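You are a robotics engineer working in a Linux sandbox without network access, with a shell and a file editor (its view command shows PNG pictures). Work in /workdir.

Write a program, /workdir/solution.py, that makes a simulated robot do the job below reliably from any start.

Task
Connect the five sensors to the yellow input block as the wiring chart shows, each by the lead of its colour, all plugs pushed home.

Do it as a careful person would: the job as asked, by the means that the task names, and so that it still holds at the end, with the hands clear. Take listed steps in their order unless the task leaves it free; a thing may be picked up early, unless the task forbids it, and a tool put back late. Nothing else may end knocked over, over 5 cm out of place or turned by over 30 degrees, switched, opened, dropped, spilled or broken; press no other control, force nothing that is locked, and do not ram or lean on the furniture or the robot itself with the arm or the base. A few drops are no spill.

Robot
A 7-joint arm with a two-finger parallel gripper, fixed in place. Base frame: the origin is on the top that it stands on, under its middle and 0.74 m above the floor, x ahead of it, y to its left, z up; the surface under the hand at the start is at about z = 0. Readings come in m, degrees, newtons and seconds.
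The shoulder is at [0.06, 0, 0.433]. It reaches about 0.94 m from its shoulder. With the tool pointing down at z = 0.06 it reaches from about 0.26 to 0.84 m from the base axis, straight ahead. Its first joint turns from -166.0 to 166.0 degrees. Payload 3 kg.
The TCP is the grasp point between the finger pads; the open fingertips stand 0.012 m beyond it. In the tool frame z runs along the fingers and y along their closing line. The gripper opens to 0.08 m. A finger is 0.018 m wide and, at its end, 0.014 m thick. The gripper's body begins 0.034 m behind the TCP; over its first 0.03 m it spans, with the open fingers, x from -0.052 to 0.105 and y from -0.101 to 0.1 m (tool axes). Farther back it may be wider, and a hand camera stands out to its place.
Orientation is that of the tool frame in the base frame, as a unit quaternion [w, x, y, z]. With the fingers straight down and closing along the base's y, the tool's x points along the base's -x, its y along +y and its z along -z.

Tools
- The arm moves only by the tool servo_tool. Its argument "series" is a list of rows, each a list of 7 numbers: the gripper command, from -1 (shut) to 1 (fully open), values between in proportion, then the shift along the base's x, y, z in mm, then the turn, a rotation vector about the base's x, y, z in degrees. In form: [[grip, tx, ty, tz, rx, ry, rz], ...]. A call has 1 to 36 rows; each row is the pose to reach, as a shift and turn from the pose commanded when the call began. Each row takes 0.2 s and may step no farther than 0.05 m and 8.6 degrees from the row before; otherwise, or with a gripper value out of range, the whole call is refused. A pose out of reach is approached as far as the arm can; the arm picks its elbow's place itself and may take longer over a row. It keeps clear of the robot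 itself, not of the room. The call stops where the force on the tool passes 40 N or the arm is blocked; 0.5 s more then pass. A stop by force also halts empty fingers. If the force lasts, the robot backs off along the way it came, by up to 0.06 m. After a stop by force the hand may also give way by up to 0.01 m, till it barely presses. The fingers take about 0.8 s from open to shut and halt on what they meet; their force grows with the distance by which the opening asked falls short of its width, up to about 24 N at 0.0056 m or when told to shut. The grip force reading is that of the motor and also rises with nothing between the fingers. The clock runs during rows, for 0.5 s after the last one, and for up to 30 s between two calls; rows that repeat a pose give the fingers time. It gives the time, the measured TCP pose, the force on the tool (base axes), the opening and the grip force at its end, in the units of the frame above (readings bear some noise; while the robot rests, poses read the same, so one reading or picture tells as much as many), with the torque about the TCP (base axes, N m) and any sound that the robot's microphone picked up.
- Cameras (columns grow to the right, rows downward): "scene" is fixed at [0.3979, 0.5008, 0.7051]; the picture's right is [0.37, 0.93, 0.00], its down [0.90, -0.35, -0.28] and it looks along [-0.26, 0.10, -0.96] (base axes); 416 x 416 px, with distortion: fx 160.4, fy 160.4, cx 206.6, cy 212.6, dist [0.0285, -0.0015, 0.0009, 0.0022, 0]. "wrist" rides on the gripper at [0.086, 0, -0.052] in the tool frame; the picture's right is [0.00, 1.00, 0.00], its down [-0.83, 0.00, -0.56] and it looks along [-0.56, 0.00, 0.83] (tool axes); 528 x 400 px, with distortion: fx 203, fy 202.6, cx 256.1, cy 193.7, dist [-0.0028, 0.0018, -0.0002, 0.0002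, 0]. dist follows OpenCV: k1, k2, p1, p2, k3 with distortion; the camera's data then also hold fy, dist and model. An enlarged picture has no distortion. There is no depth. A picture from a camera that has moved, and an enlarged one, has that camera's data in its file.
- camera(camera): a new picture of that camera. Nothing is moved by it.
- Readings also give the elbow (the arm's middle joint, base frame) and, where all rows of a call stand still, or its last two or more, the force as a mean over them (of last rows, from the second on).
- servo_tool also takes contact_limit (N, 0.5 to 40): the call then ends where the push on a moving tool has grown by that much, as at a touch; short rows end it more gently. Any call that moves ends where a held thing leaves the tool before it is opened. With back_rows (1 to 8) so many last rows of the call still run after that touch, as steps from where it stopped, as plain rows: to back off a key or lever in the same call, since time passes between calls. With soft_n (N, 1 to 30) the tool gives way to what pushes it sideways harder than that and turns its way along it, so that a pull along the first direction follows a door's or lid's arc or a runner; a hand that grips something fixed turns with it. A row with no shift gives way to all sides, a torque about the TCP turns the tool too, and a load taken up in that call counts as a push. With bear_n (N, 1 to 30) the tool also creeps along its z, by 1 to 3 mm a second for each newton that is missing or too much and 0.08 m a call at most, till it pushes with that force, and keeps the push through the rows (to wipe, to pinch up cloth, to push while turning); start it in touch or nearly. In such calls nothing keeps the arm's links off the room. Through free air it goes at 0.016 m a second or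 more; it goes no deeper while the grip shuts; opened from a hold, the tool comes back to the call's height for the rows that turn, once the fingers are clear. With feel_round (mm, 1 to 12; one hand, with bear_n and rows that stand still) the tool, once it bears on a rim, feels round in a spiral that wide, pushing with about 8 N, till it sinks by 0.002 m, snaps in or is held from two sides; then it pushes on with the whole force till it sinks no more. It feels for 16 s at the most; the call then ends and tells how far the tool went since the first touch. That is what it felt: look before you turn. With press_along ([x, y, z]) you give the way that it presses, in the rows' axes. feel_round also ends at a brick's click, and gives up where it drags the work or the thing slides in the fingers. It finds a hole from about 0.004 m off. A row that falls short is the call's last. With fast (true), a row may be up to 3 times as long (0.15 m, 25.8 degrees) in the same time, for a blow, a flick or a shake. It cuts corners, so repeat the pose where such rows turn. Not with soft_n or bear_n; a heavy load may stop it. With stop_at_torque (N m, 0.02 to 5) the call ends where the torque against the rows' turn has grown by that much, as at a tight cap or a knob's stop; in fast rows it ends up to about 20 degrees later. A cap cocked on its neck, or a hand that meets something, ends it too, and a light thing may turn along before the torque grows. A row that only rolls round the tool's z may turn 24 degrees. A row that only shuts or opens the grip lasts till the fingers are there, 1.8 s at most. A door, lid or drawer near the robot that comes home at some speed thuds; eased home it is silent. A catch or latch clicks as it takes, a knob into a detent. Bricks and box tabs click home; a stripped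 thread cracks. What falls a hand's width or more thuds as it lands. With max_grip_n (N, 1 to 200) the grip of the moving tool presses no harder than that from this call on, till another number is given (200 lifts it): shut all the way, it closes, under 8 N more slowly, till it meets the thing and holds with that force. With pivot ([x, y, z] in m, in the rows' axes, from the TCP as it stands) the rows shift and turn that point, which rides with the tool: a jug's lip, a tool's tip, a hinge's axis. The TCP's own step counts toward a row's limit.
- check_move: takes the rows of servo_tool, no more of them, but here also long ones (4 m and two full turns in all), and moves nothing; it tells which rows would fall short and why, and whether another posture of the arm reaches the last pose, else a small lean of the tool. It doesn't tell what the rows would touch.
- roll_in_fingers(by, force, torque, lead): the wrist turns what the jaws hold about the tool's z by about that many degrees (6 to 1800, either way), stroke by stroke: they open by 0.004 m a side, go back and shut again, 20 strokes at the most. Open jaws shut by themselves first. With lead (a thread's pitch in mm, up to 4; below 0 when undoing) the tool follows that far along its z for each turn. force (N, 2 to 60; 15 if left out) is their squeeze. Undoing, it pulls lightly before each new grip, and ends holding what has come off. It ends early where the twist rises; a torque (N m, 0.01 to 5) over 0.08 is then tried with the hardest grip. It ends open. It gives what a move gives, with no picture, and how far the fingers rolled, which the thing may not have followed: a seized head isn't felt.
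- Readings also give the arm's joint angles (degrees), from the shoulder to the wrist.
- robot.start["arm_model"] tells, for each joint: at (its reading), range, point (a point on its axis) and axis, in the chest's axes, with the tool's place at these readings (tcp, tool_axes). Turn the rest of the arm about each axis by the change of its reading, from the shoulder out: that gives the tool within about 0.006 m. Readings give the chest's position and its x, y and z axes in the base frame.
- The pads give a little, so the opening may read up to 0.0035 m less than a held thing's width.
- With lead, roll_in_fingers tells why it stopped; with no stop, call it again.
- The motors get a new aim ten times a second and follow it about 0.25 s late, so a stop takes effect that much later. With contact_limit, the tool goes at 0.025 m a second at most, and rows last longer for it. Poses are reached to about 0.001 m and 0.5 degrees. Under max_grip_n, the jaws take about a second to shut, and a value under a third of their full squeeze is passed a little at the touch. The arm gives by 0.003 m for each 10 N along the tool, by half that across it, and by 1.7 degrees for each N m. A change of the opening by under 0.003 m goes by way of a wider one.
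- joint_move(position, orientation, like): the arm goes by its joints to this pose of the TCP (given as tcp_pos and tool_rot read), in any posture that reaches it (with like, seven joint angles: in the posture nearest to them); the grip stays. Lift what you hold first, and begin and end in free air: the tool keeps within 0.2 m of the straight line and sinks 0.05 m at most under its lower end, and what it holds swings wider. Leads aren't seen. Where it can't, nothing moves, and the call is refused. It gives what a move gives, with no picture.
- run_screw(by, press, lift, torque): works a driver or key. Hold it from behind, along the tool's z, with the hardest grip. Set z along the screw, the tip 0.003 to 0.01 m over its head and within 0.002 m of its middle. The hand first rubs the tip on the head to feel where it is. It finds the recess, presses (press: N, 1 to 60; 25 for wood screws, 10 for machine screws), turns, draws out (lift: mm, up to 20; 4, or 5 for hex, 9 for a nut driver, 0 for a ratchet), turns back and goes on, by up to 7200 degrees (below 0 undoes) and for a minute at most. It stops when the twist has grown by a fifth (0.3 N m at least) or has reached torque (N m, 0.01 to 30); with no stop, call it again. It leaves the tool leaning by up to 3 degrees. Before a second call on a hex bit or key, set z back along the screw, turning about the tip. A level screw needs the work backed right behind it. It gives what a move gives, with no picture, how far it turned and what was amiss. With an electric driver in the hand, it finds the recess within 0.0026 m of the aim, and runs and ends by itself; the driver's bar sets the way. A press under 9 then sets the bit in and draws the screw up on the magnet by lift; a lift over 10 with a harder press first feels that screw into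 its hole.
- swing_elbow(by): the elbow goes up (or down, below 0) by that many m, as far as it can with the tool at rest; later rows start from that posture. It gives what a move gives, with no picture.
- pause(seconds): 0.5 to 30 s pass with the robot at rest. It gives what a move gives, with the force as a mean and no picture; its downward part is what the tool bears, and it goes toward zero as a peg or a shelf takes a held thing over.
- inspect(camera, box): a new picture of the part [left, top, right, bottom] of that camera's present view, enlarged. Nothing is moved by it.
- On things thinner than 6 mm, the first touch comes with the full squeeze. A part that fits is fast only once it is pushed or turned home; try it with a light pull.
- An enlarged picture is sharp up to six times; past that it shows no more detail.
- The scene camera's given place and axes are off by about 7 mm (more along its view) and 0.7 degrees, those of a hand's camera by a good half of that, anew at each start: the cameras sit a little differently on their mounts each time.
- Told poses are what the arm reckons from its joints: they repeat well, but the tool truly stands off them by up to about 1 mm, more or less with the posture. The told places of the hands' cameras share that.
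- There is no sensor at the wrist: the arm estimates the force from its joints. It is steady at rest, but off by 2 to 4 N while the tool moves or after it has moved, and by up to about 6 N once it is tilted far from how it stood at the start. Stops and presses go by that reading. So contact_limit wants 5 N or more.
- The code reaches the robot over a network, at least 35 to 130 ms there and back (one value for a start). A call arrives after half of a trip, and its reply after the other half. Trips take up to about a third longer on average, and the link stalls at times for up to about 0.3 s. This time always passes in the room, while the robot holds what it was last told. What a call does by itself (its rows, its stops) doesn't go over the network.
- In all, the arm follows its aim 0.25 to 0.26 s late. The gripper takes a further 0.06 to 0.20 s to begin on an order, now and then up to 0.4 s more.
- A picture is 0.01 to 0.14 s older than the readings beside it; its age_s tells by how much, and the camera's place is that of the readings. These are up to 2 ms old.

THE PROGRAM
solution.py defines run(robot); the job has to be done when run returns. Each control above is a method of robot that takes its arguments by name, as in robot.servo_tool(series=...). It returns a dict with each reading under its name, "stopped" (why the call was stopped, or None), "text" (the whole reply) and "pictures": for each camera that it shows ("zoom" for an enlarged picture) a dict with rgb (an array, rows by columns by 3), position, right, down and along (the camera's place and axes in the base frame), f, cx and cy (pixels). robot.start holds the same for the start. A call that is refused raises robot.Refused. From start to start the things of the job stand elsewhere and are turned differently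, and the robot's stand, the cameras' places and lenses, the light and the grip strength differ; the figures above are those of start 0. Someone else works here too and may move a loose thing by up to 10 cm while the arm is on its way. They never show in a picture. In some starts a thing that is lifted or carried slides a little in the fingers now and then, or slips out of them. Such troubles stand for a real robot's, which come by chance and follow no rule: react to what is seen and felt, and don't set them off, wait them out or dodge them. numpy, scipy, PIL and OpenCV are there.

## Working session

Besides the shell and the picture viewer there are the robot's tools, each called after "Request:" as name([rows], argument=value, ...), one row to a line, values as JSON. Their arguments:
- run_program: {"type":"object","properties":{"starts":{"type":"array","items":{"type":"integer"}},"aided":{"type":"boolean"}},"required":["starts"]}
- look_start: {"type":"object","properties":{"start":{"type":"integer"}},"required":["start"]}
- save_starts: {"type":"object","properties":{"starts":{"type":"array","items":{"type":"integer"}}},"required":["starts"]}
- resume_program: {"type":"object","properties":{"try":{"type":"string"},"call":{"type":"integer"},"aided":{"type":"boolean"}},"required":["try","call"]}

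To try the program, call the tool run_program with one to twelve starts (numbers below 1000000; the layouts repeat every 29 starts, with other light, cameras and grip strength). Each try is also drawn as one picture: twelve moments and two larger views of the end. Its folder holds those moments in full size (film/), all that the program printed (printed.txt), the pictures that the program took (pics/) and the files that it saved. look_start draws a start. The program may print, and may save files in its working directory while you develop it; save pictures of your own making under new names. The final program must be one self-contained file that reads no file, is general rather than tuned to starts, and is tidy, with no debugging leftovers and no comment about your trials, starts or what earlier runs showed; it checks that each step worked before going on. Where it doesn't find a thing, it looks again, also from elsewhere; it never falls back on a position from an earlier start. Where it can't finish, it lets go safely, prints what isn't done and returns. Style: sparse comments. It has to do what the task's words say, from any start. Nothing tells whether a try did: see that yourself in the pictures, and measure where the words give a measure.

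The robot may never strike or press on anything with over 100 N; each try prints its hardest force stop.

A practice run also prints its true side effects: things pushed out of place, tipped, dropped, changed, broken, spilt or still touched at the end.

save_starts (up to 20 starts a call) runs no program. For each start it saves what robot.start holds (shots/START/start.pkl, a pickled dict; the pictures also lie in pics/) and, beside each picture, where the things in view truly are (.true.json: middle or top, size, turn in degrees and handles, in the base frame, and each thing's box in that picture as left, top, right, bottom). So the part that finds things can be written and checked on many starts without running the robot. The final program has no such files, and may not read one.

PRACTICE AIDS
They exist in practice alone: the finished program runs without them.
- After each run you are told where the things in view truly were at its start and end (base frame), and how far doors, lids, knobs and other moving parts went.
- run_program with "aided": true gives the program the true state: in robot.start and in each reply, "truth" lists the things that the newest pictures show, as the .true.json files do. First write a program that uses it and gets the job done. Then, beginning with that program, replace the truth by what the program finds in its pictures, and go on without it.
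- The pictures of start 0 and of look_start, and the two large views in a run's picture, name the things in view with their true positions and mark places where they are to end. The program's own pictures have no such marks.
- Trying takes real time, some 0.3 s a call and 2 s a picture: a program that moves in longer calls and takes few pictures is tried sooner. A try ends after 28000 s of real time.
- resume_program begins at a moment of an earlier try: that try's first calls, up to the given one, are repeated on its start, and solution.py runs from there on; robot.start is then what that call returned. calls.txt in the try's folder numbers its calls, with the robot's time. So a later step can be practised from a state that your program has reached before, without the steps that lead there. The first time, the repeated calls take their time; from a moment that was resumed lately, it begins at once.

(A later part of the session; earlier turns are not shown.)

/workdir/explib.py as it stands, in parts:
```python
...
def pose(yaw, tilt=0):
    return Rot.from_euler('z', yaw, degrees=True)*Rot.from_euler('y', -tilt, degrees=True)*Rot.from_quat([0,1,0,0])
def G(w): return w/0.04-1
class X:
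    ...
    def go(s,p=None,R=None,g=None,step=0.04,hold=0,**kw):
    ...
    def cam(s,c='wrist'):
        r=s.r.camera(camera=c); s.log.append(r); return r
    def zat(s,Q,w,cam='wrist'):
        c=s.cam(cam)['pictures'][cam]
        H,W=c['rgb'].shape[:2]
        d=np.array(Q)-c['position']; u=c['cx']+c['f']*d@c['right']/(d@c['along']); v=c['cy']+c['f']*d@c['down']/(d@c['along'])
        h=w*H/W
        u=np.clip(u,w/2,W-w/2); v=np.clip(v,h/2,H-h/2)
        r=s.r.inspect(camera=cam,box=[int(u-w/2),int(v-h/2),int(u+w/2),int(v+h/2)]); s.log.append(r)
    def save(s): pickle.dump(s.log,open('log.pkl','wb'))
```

View /workdir/tmp/a.png

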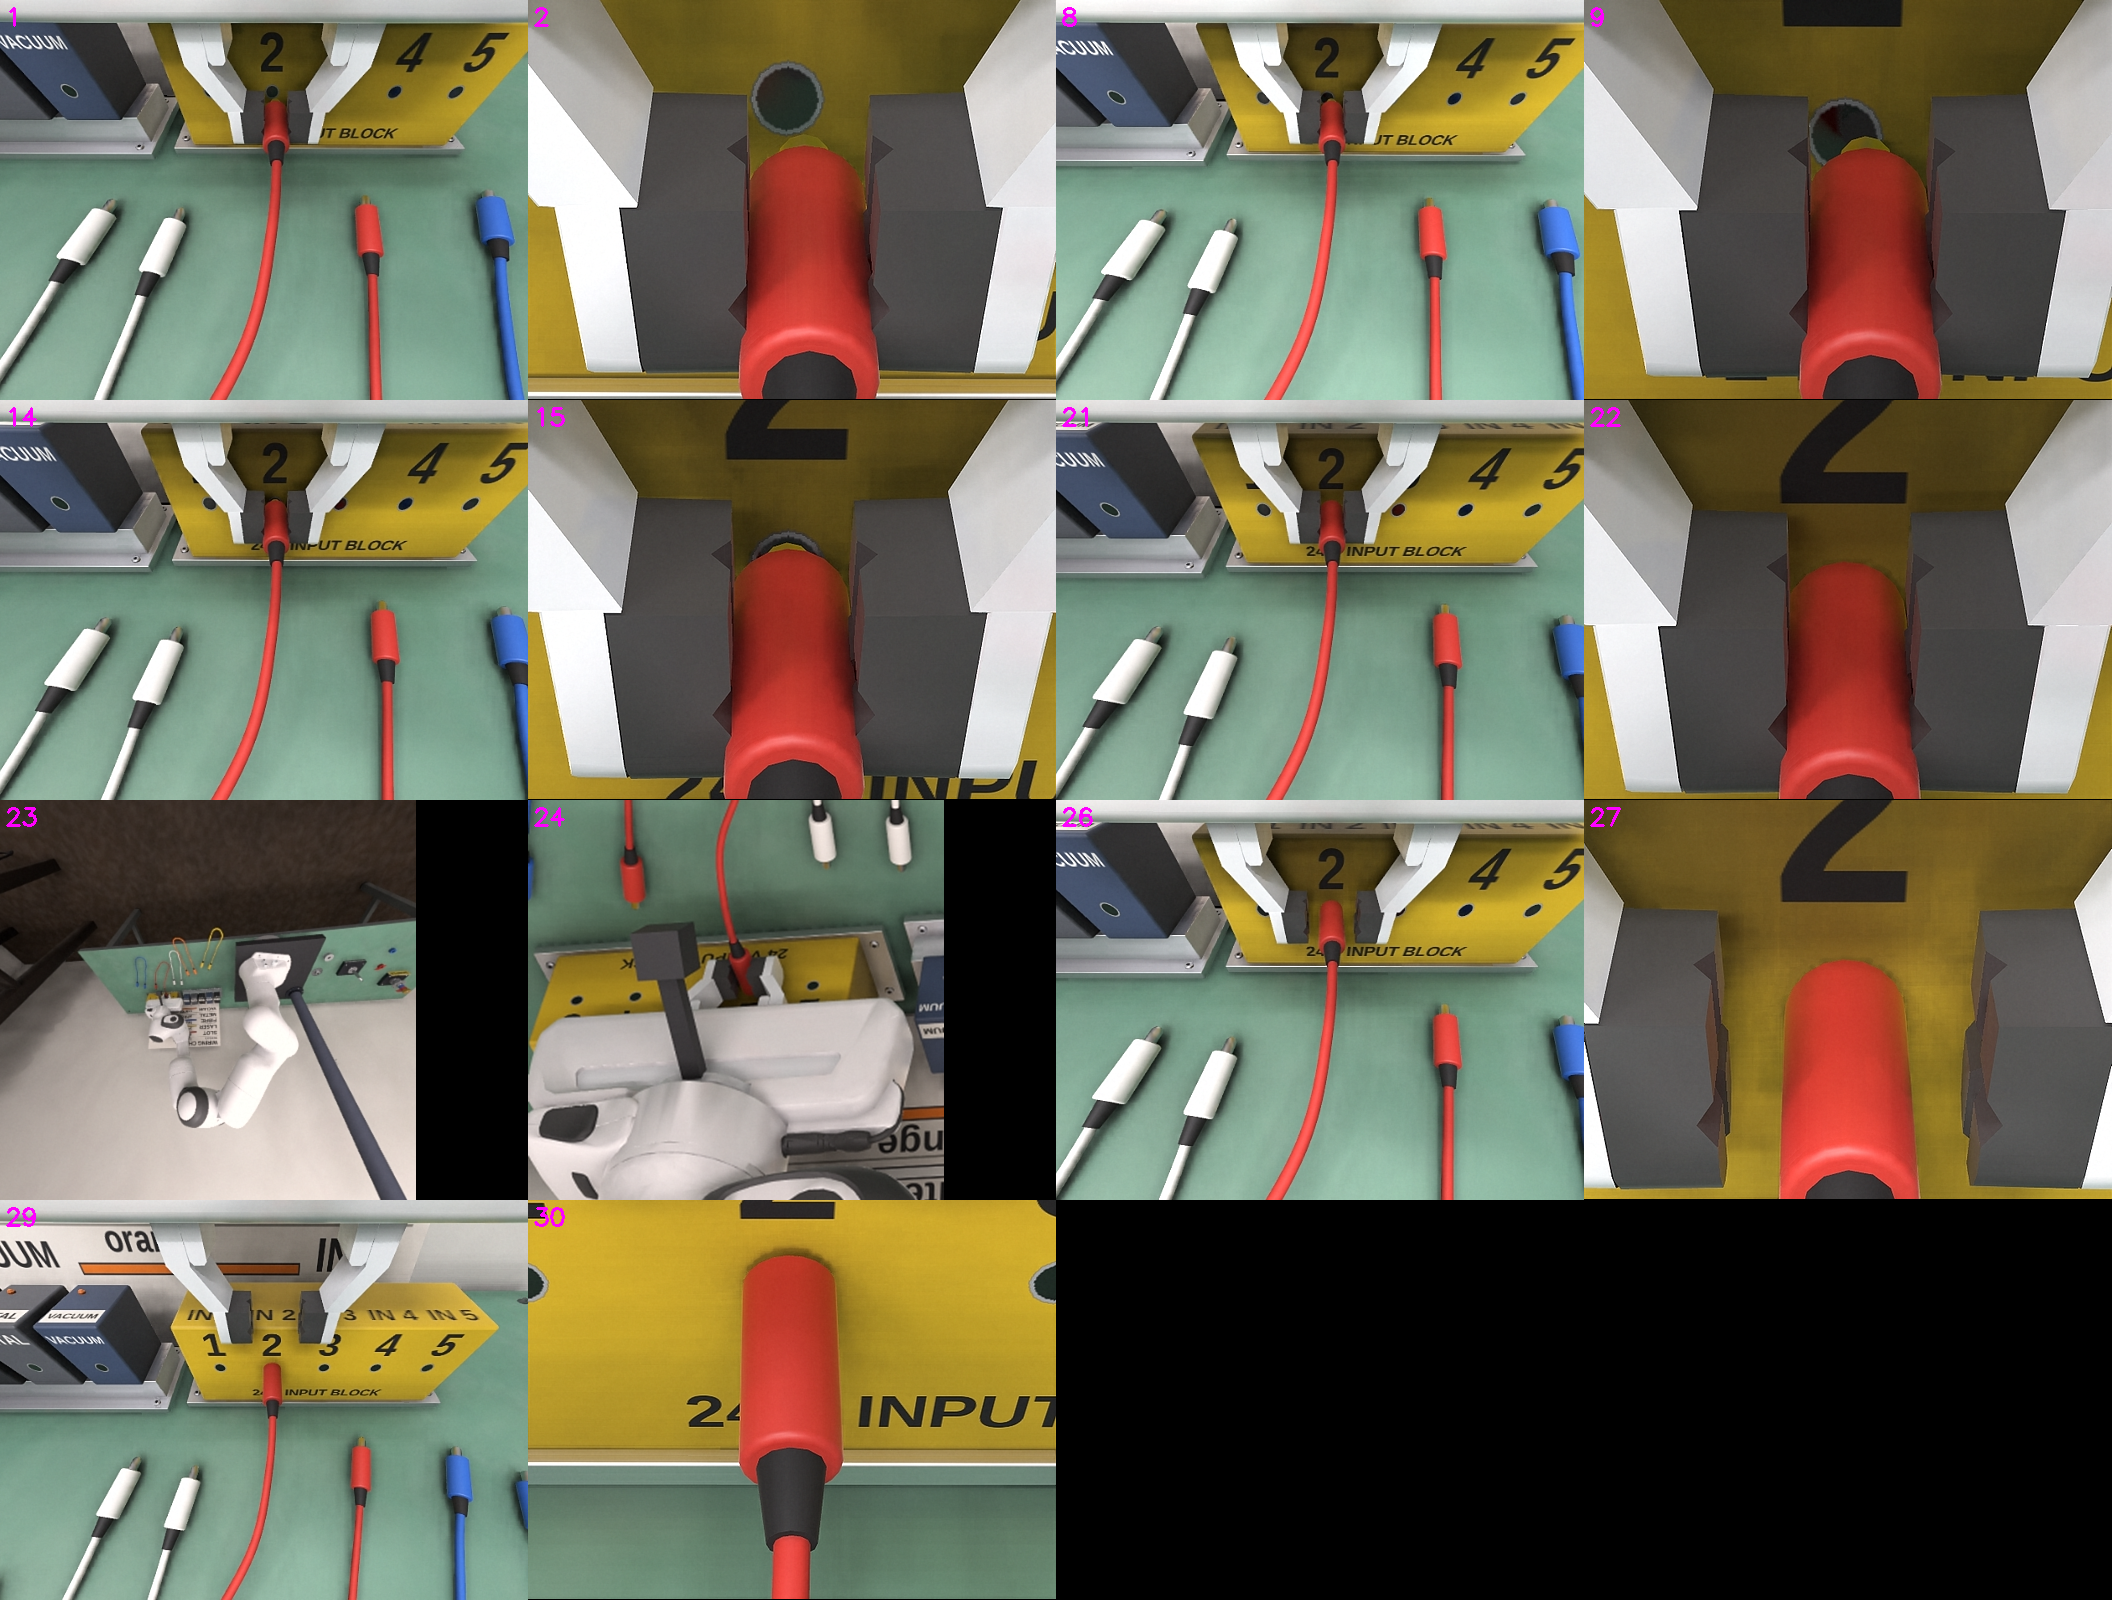

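```bash
cd /workdir; cat explib.py - > solution.py <<'EOF'
def run(robot):
    x=X(robot)
    x.go([0.45,0.05,0.36],pose(30))
    x.go([0.58,0.10,0.15],pose(90),g=-1)
    print('front of hand vs block, z=30')
    x.go([0.58,0.135,0.030])
    x.go([0.58,0.190,0.030],contact_limit=6)
    x.go(x.p+[0,-0.01,0])
    x.go([0.58,0.135,0.020])
    x.go([0.58,0.190,0.020],contact_limit=6)
    x.go(x.p+[0,-0.01,0])
    print('underside')
    x.go([0.58,0.15,0.06])
    x.go([0.58,0.184,0.06])
    x.go([0.58,0.184,0.025],contact_limit=6)
    x.go(x.p+[0,0,0.01])
    print('yawed 30')
    x.go([0.58,0.10,0.06],pose(120))
    x.go([0.54,0.09,0.022])
    x.go([0.54,0.19,0.022],contact_limit=6)
    x.go(x.p+[0,-0.01,0])
    x.go([0.58,0.10,0.06],pose(90))
    print('table')
    x.go([0.615,0.10,0.03])
    x.go([0.615,0.10,0.005],contact_limit=6)
    x.go(x.p+[0,0,0.03])
    x.zat(x.p,70,'scene')
    print('camera on table')
    x.go([0.615,0.14,0.06],pose(90,30))
    x.go([0.615,0.14,0.01],contact_limit=6)
    x.zat(x.p,70,'scene')
    x.go(x.p+[0,0,0.05])
    x.save()
EOF
```

```text
(no output)
```

Request:
run_program(starts=[5], aided=true)

```text
start 5: the program ran to its end; ended at 31 s after 27 calls; force stops 0; side effects: none; picture: runs/008_start5/film.png
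truly, at the start (base frame, m): red lead middle [0.562, -0.023, 0.002]; red plug middle [0.53, 0.088, 0.006], turned 7.0 degrees; red plug middle [0.572, 0.093, 0.006], turned 2.0 degrees; yellow lead middle [0.246, -0.081, 0.002]; yellow plug middle [0.271, 0.031, 0.006], turned -23.0 degrees; yellow plug middle [0.31, 0.015, 0.006], turned -23.0 degrees; blue lead middle [0.64, 0.023, 0.002]; blue plug middle [0.664, 0.137, 0.006], turned -24.0 degrees; blue plug middle [0.702, 0.12, 0.006], turned -24.0 degrees; white lead middle [0.448, 0.012, 0.002]; white plug middle [0.443, 0.128, 0.006], turned -8.0 degrees; white plug middle [0.485, 0.122, 0.006], turned -8.0 degrees; orange lead middle [0.393, -0.054, 0.002]; orange plug middle [0.354, 0.055, 0.006], turned 9.0 degrees; orange plug middle [0.395, 0.061, 0.006], turned 9.0 degrees; wiring chart middle [0.45, 0.332, 0.145], turned 0.0 degrees
truly, at the end (base frame, m): red lead middle [0.561, -0.024, 0.002]; red plug middle [0.531, 0.086, 0.006], turned 5.0 degrees; red plug middle [0.572, 0.093, 0.006], turned 2.0 degrees; yellow lead middle [0.246, -0.081, 0.002]; blue lead middle [0.64, 0.023, 0.002]; blue plug middle [0.664, 0.137, 0.006], turned -24.0 degrees; blue plug middle [0.702, 0.12, 0.006], turned -24.0 degrees; white lead middle [0.448, 0.012, 0.002]; white plug middle [0.443, 0.128, 0.006], turned -8.0 degrees; white plug middle [0.485, 0.122, 0.006], turned -8.0 degrees; orange lead middle [0.393, -0.054, 0.002]; orange plug middle [0.395, 0.061, 0.006], turned 9.0 degrees; wiring chart middle [0.45, 0.332, 0.145], turned 0.0 degrees
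22.3, 20.8, 16.8, -89.0] []
9 go 13.8 [579.8 183.5  60.1] F [-1.0, 0.0, 0.1] T [0.0, -0.18, 0.07] o 0.0 28.5 [30.7, 43.0, -8.9, 120.2, 20.0, 18.1, -84.9] []
10 go 15.6 [580.5 184.2  41. ] F [-1.2, 0.6, 1.4] T [-0.01, -0.17, 0.02] o 0.0 28.4 [29.5, 46.0, -7.5, 118.7, 20.2, 16.5, -85.2] ["stopped in row 1: the force on the tool changed by as much as was asked; the commanded pose now lies on the row's line, as far along as the tool got"]
11 go 16.3 [580.2 184.1  50.9] F [0.4, 0.8, -0.7] T [-0.1, 0.01, 0.04] o 0.0 27.9 [29.9, 44.4, -8.0, 119.5, 19.8, 17.2, -84.8] []
yawed 30
12 go 17.9 [579.7 100.4  59.9] F [0.0, -0.7, 0.0] T [0.07, -0.01, 0.12] o 0.0 27.8 [14.7, 40.6, -2.7, 125.2, 7.2, 14.4, -114.5] []
13 go 18.8 [540.4  90.   24.5] F [0.0, -1.3, 6.1] T [-0.02, 0.08, 0.03] o 0.0 27.8 [12.9, 43.7, -1.0, 130.1, 7.3, 6.3, -115.1] []
14 go 19.9 [540.6  92.2  24.5] F [-0.5, 0.2, 3.5] T [-0.04, -0.06, -0.01] o 0.0 28.2 [13.1, 43.7, -1.1, 129.9, 7.1, 6.6, -114.7] ["stopped in row 1: the force on the tool changed by as much as was asked; the commanded pose now lies on the row's line, as far along as the tool got"]
15 go 20.7 [540.1  84.   24.4] F [-0.4, 1.8, 6.4] T [-0.21, 0.06, 0.03] o 0.0 28.3 [11.8, 43.6, -0.8, 130.3, 6.7, 6.3, -115.5] []
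16 go 22.0 [579.7 100.5  57.8] F [-2.5, 0.1, -0.4] T [-0.11, -0.38, 0.0] o 0.0 28.6 [19.8, 41.3, -6.4, 124.7, 17.0, 15.0, -91.2] []
table
17 go 23.0 [613.9 101.   27.7] F [-0.4, 0.3, 0.1] T [-0.1, -0.08, 0.06] o 0.0 28.3 [18.2, 48.7, -6.0, 115.3, 16.0, 17.0, -91.0] []
18 go 24.5 [614.8  99.7  12.8] F [-0.3, -0.6, 2.1] T [0.01, 0.09, 0.09] o 0.0 28.0 [18.5, 51.1, -6.2, 113.8, 17.9, 16.1, -92.5] ["stopped in row 1: the force on the tool changed by as much as was asked; the commanded pose now lies on the row's line, as far along as the tool got"]
19 go 25.3 [614.1 100.1  42.2] F [-0.7, -0.1, -1.4] T [0.03, -0.04, 0.16] o 0.0 28.3 [19.2, 46.6, -7.0, 116.6, 17.1, 17.9, -91.7] []
camera on table
22 go 26.9 [615.  140.2  60.2] F [-1.4, 0.4, -0.6] T [0.11, -0.3, -0.04] o 0.0 27.8 [-15.3, 49.1, 25.5, 116.0, 33.8, 19.9, -120.3] []
23 go 29.6 [615.  140.2  15.8] F [0.0, 1.4, 0.5] T [-0.09, -0.2, 0.1] o 0.0 28.3 [-15.1, 56.2, 25.1, 111.9, 32.6, 17.5, -121.9] ["stopped in row 2: the force on the tool changed by as much as was asked; the commanded pose now lies on the row's line, as far along as the tool got"]
26 go 30.8 [614.2 140.4  65.5] F [-1.5, 0.1, -1.4] T [0.19, -0.23, -0.16] o 0.0 28.1 [-16.2, 48.5, 26.2, 116.7, 32.8, 19.9, -119.3] []
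```

```bash
cd /workdir; cat runs/008_start5/printed.txt | cut -c1-330
```

```text
0 go 2.5 [450.7  50.8 359.8] F [0.0, 0.8, 0.0] T [-0.2, -0.09, 0.05] o 0.0801 0.1 [28.3, -22.8, -21.2, 152.3, -10.8, 49.3, -14.3] []
1 go 4.7 [580.1 101.6 150.6] F [-0.3, -0.1, 1.2] T [-0.09, -0.1, -0.03] o 0.0 28.1 [27.6, 27.8, -14.7, 129.7, 17.0, 24.4, -91.3] []
front of hand vs block, z=30
2 go 6.8 [580.  135.2  30.1] F [-0.5, 0.5, 1.0] T [-0.13, -0.09, 0.08] o 0.0 27.6 [23.9, 46.4, -6.4, 120.7, 20.7, 13.9, -90.7] []
3 go 8.3 [579.7 148.8  30.1] F [-0.2, -0.7, 0.9] T [0.04, -0.05, 0.07] o 0.0 28.2 [26.3, 46.8, -7.3, 119.9, 22.9, 14.6, -91.0] ["stopped in row 1: the force on the tool changed by as much as was asked; the commanded pose now lies on the row's line, as far along as the tool got"]
4 go 9.1 [580.4 138.8  29.9] F [-0.5, 1.6, 1.0] T [-0.22, -0.04, -0.03] o 0.0 28.6 [25.3, 46.7, -7.2, 120.3, 22.7, 14.3, -91.8] []
5 go 9.8 [580.3 134.9  19.7] F [-0.7, 0.5, 1.3] T [-0.15, -0.12, 0.1] o 0.0 27.9 [24.4, 48.2, -6.7, 119.5, 22.7, 13.5, -92.3] []
6 go 11.3 [580.1 148.6  20.2] F [0.0, -1.0, 0.4] T [-0.04, -0.06, 0.03] o 0.0 28.3 [25.5, 48.3, -6.5, 119.0, 22.5, 13.7, -90.8] ["stopped in row 1: the force on the tool changed by as much as was asked; the commanded pose now lies on the row's line, as far along as the tool got"]
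7 go 12.1 [580.6 139.1  20. ] F [-0.1, 1.0, 1.2] T [-0.1, 0.01, -0.01] o 0.0 28.0 [24.5, 48.2, -6.5, 119.3, 22.2, 13.6, -91.5] []
underside
8 go 13.1 [580.  150.6  59.8] F [-0.4, -0.9, -1.3] T [0.03, -0.01, 0.07] o 0.0 28.5 [27.3, 42.3, -8.5, 122.3, 20.8, 16.8, -89.0] []
9 go 13.8 [579.8 183.5  60.1] F [-1.0, 0.0, 0.1] T [0.0, -0.18, 0.07] o 0.0 28.5 [30.7, 43.0, -8.9, 120.2, 20.0, 18.1, -84.9] []
10 go 15.6 [580.5 184.2  41. ] F [-1.2, 0.6, 1.4] T [-0.01, -0.17, 0.02] o 0.0 28.4 [29.5, 46.0, -7.5, 118.7, 20.2, 16.5, -85.2] ["stopped in row 1: the force on the tool changed by as much as was asked; the commanded pose now lies on the row's line, as far along as the tool got"]
11 go 16.3 [580.2 184.1  50.9] F [0.4, 0.8, -0.7] T [-0.1, 0.01, 0.04] o 0.0 27.9 [29.9, 44.4, -8.0, 119.5, 19.8, 17.2, -84.8] []
yawed 30
12 go 17.9 [579.7 100.4  59.9] F [0.0, -0.7, 0.0] T [0.07, -0.01, 0.12] o 0.0 27.8 [14.7, 40.6, -2.7, 125.2, 7.2, 14.4, -114.5] []
13 go 18.8 [540.4  90.   24.5] F [0.0, -1.3, 6.1] T [-0.02, 0.08, 0.03] o 0.0 27.8 [12.9, 43.7, -1.0, 130.1, 7.3, 6.3, -115.1] []
14 go 19.9 [540.6  92.2  24.5] F [-0.5, 0.2, 3.5] T [-0.04, -0.06, -0.01] o 0.0 28.2 [13.1, 43.7, -1.1, 129.9, 7.1, 6.6, -114.7] ["stopped in row 1: the force on the tool changed by as much as was asked; the commanded pose now lies on the row's line, as far along as the tool got"]
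15 go 20.7 [540.1  84.   24.4] F [-0.4, 1.8, 6.4] T [-0.21, 0.06, 0.03] o 0.0 28.3 [11.8, 43.6, -0.8, 130.3, 6.7, 6.3, -115.5] []
16 go 22.0 [579.7 100.5  57.8] F [-2.5, 0.1, -0.4] T [-0.11, -0.38, 0.0] o 0.0 28.6 [19.8, 41.3, -6.4, 124.7, 17.0, 15.0, -91.2] []
table
17 go 23.0 [613.9 101.   27.7] F [-0.4, 0.3, 0.1] T [-0.1, -0.08, 0.06] o 0.0 28.3 [18.2, 48.7, -6.0, 115.3, 16.0, 17.0, -91.0] []
18 go 24.5 [614.8  99.7  12.8] F [-0.3, -0.6, 2.1] T [0.01, 0.09, 0.09] o 0.0 28.0 [18.5, 51.1, -6.2, 113.8, 17.9, 16.1, -92.5] ["stopped in row 1: the force on the tool changed by as much as was asked; the commanded pose now lies on the row's line, as far along as the tool got"]
19 go 25.3 [614.1 100.1  42.2] F [-0.7, -0.1, -1.4] T [0.03, -0.04, 0.16] o 0.0 28.3 [19.2, 46.6, -7.0, 116.6, 17.1, 17.9, -91.7] []
camera on table
22 go 26.9 [615.  140.2  60.2] F [-1.4, 0.4, -0.6] T [0.11, -0.3, -0.04] o 0.0 27.8 [-15.3, 49.1, 25.5, 116.0, 33.8, 19.9, -120.3] []
23 go 29.6 [615.  140.2  15.8] F [0.0, 1.4, 0.5] T [-0.09, -0.2, 0.1] o 0.0 28.3 [-15.1, 56.2, 25.1, 111.9, 32.6, 17.5, -121.9] ["stopped in row 2: the force on the tool changed by as much as was asked; the commanded pose now lies on the row's line, as far along as the tool got"]
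26 go 30.8 [614.2 140.4  65.5] F [-1.5, 0.1, -1.4] T [0.19, -0.23, -0.16] o 0.0 28.1 [-16.2, 48.5, 26.2, 116.7, 32.8, 19.9, -119.3] []
```

```bash
cd /workdir; cat explib.py - > solution.py <<'EOF'
SOCK={'red':(0.2445,0.5405),'yellow':(0.2895,0.5755),'blue':(0.3345,0.6455),'white':(0.3795,0.5055),'orange':(0.4245,0.6105)}
FACE=0.199
def run(robot):
    x=X(robot)
    def look():
        x.go([0.46,0.04,0.24],pose(90))
        r=x.cam(); return r['truth']
    def plugs(T,c):
        out=[]
        L=[t for t in T if t['name']==c+' lead'][0]
        for t in T:
            if t['name']==c+' plug' and t['centre'][2]<0.04:
                p=np.array(t['centre']); a=np.radians(t['yaw']+90); d=np.array([np.cos(a),np.sin(a),0])
                C=np.array(L['corners']); k=np.argmin(np.linalg.norm(C-p,axis=1))
                if d[1]<0: d=-d
                out.append((p,np.degrees(np.arctan2(d[1],d[0]))))
                print(t)
        return sorted(out,key=lambda o:o[0][0])
    def do(p,yaw,sx):
        tilt=15
        gy=np.clip(yaw,90-40,90+40)
        if FACE-p[1]<0.09: gy=90+np.sign(yaw-90)*max(0,abs(yaw-90)-20)
        x.go([p[0],p[1]-0.01,0.09],pose(gy,tilt),g=G(0.028))
        x.go([p[0],p[1],0.04])
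        x.go([p[0],p[1],p[2]+0.0095],step=0.01)
        x.go(g=-1)
        x.go([p[0],min(p[1],0.13),0.085],step=0.02)
        x.go([sx,0.13,0.085],pose(90,tilt),step=0.02)
        x.go([sx,0.167,0.0545],step=0.015)
        x.cam()
        r=x.go([sx,0.189,0.0545],step=0.003)
        x.go(g=G(0.022))
        x.go(x.p+[0,-0.01,0.06])
    x.go([0.45,0.05,0.36],pose(30))
    for c,first in (('white',0),('orange',0),('red',1),('blue',1),('yellow',0)):
        P=plugs(look(),c)
        p,yaw=P[-1 if first else 0]
        do(p,yaw,SOCK[c][first])
        P=plugs(look(),c)
        if not P: print('none'); continue
        p,yaw=P[0]
        do(p,yaw,SOCK[c][1-first])
    look()
    x.save()
EOF
```

```text
(no output)
```

Request:
run_program(starts=[5], aided=true)

```text
start 5: the program ran to its end; ended at 176 s after 133 calls; force stops 1, the hardest at 40 N; side effects: none; picture: runs/009_start5/film.png
truly, at the start (base frame, m): red lead middle [0.562, -0.023, 0.002]; red plug middle [0.53, 0.088, 0.006], turned 7.0 degrees; red plug middle [0.572, 0.093, 0.006], turned 2.0 degrees; yellow lead middle [0.246, -0.081, 0.002]; yellow plug middle [0.271, 0.031, 0.006], turned -23.0 degrees; yellow plug middle [0.31, 0.015, 0.006], turned -23.0 degrees; blue lead middle [0.64, 0.023, 0.002]; blue plug middle [0.664, 0.137, 0.006], turned -24.0 degrees; blue plug middle [0.702, 0.12, 0.006], turned -24.0 degrees; white lead middle [0.448, 0.012, 0.002]; white plug middle [0.443, 0.128, 0.006], turned -8.0 degrees; white plug middle [0.485, 0.122, 0.006], turned -8.0 degrees; orange lead middle [0.393, -0.054, 0.002]; orange plug middle [0.354, 0.055, 0.006], turned 9.0 degrees; orange plug middle [0.395, 0.061, 0.006], turned 9.0 degrees; wiring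 chart middle [0.45, 0.332, 0.145], turned 0.0 degrees
truly, at the end (base frame, m): red lead middle [0.444, 0.1, 0.007]; red plug middle [0.268, 0.149, 0.006], turned 59.0 degrees; red plug middle [0.617, 0.153, 0.006], turned -68.0 degrees; yellow lead middle [0.246, -0.081, 0.002]; yellow plug middle [0.271, 0.031, 0.006], turned -23.0 degrees; yellow plug middle [0.31, 0.015, 0.006], turned -23.0 degrees; blue lead middle [0.64, 0.023, 0.002]; blue plug middle [0.664, 0.137, 0.006], turned -24.0 degrees; blue plug middle [0.702, 0.12, 0.006], turned -24.0 degrees; white lead middle [0.46, 0.087, 0.022]; white plug middle [0.38, 0.186, 0.045], turned 1.0 degrees; white plug middle [0.504, 0.185, 0.045], turned -4.0 degrees; orange lead middle [0.515, 0.093, 0.022]; orange plug middle [0.462, 0.173, 0.008], turned 5.0 degrees; orange plug middle [0.609, 0.185, 0.045], turned -3.0 degrees; wiring chart middle [0.45, 0.332, 0.145], turned 0.0 degrees
s so far: 1, the hardest at 40 N']
118 go 157.4 [459.1  18.3 255. ] F [-1.5, 0.4, -0.5] T [-0.17, -0.21, 0.02] o 0.022 0.1 [-5.0, -5.8, 7.9, 156.2, 2.6, 29.5, -89.4] ['stops so far: 1, the hardest at 40 N']
{'name': 'yellow plug', 'centre': [0.271, 0.031, 0.006], 'size': [0.012, 0.012, 0.048], 'yaw': -23.0, 'tilt': 90, 'foot_top_z': [-0.001, 0.013]}
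{'name': 'yellow plug', 'centre': [0.31, 0.015, 0.006], 'size': [0.012, 0.012, 0.048], 'yaw': -23.0, 'tilt': 90, 'foot_top_z': [0.0, 0.012]}
120 go 159.6 [ 2.696e+02 -1.000e-01  1.054e+02] F [-1.2, 0.7, 0.5] T [-0.11, -0.16, -0.04] o 0.028 0.0 [5.8, 15.7, -0.3, 166.6, 126.1, 16.7, -187.5] ['stops so far: 1, the hardest at 40 N']
121 go 160.5 [269.9   9.7  54.5] F [-0.2, 0.8, 1.9] T [-0.23, -0.12, 0.03] o 0.028 0.1 [11.9, 29.3, -5.5, 160.2, 136.3, 23.6, -197.0] ['stops so far: 1, the hardest at 40 N']
122 go 161.7 [269.7   9.6  30.6] F [-0.8, 2.3, 0.6] T [-0.21, -0.2, -0.05] o 0.028 0.0 [18.5, 35.5, -10.4, 158.0, 137.6, 28.6, -195.9] ['stops so far: 1, the hardest at 40 N']
123 go 162.8 [269.6   9.6  30.6] F [-0.8, 2.3, 0.5] T [-0.21, -0.18, -0.04] o 0.0 30.1 [18.5, 35.5, -10.3, 158.0, 137.6, 28.6, -195.9] ['mean force: [-0.85, 2.1, 0.51]', 'stops so far: 1, the hardest at 40 N']
124 go 164.2 [270.3   9.2 100. ] F [-0.2, 1.2, -1.3] T [-0.06, -0.21, 0.02] o 0.0 30.7 [21.7, 17.2, -12.0, 166.8, 126.5, 20.5, -183.1] ['stops so far: 1, the hardest at 40 N']
125 go 168.2 [573.8 108.3  99.8] F [-2.5, 1.0, 0.2] T [-0.19, -0.31, -0.04] o 0.0 30.1 [25.0, 35.3, -12.1, 125.5, 56.2, 26.5, -127.0] ['stops so far: 1, the hardest at 40 N']
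126 go 169.5 [574.7 145.7  69.7] F [-1.0, 0.2, 1.2] T [-0.14, -0.2, 0.04] o 0.0 30.8 [25.7, 40.5, -8.4, 121.7, 59.0, 23.3, -126.1] ['stops so far: 1, the hardest at 40 N']
128 go 171.8 [574.7 167.9  69.4] F [-0.3, -0.4, -0.1] T [0.04, -0.17, 0.02] o 0.0 30.4 [28.6, 41.0, -8.9, 120.7, 59.7, 23.4, -124.1] ['stops so far: 1, the hardest at 40 N']
129 go 172.9 [574.6 167.9  69.3] F [-0.3, -0.7, 0.2] T [0.06, -0.17, 0.02] o 0.022 0.0 [28.6, 41.1, -8.9, 120.7, 59.7, 23.4, -124.2] ['mean force: [-0.31, -0.68, 0.1]', 'stops so far: 1, the hardest at 40 N']
130 go 173.9 [574.1 158.1 129.6] F [-0.2, 1.5, -0.2] T [-0.13, -0.17, 0.06] o 0.022 0.1 [30.7, 31.7, -13.0, 126.1, 52.8, 27.0, -118.5] ['stops so far: 1, the hardest at 40 N']
131 go 176.4 [459.6  19.5 254.9] F [-0.4, 1.4, -0.9] T [-0.23, -0.07, 0.0] o 0.022 0.0 [38.2, -7.0, -37.0, 156.2, -7.7, 29.4, -81.7] ['stops so far: 1, the hardest at 40 N']
```

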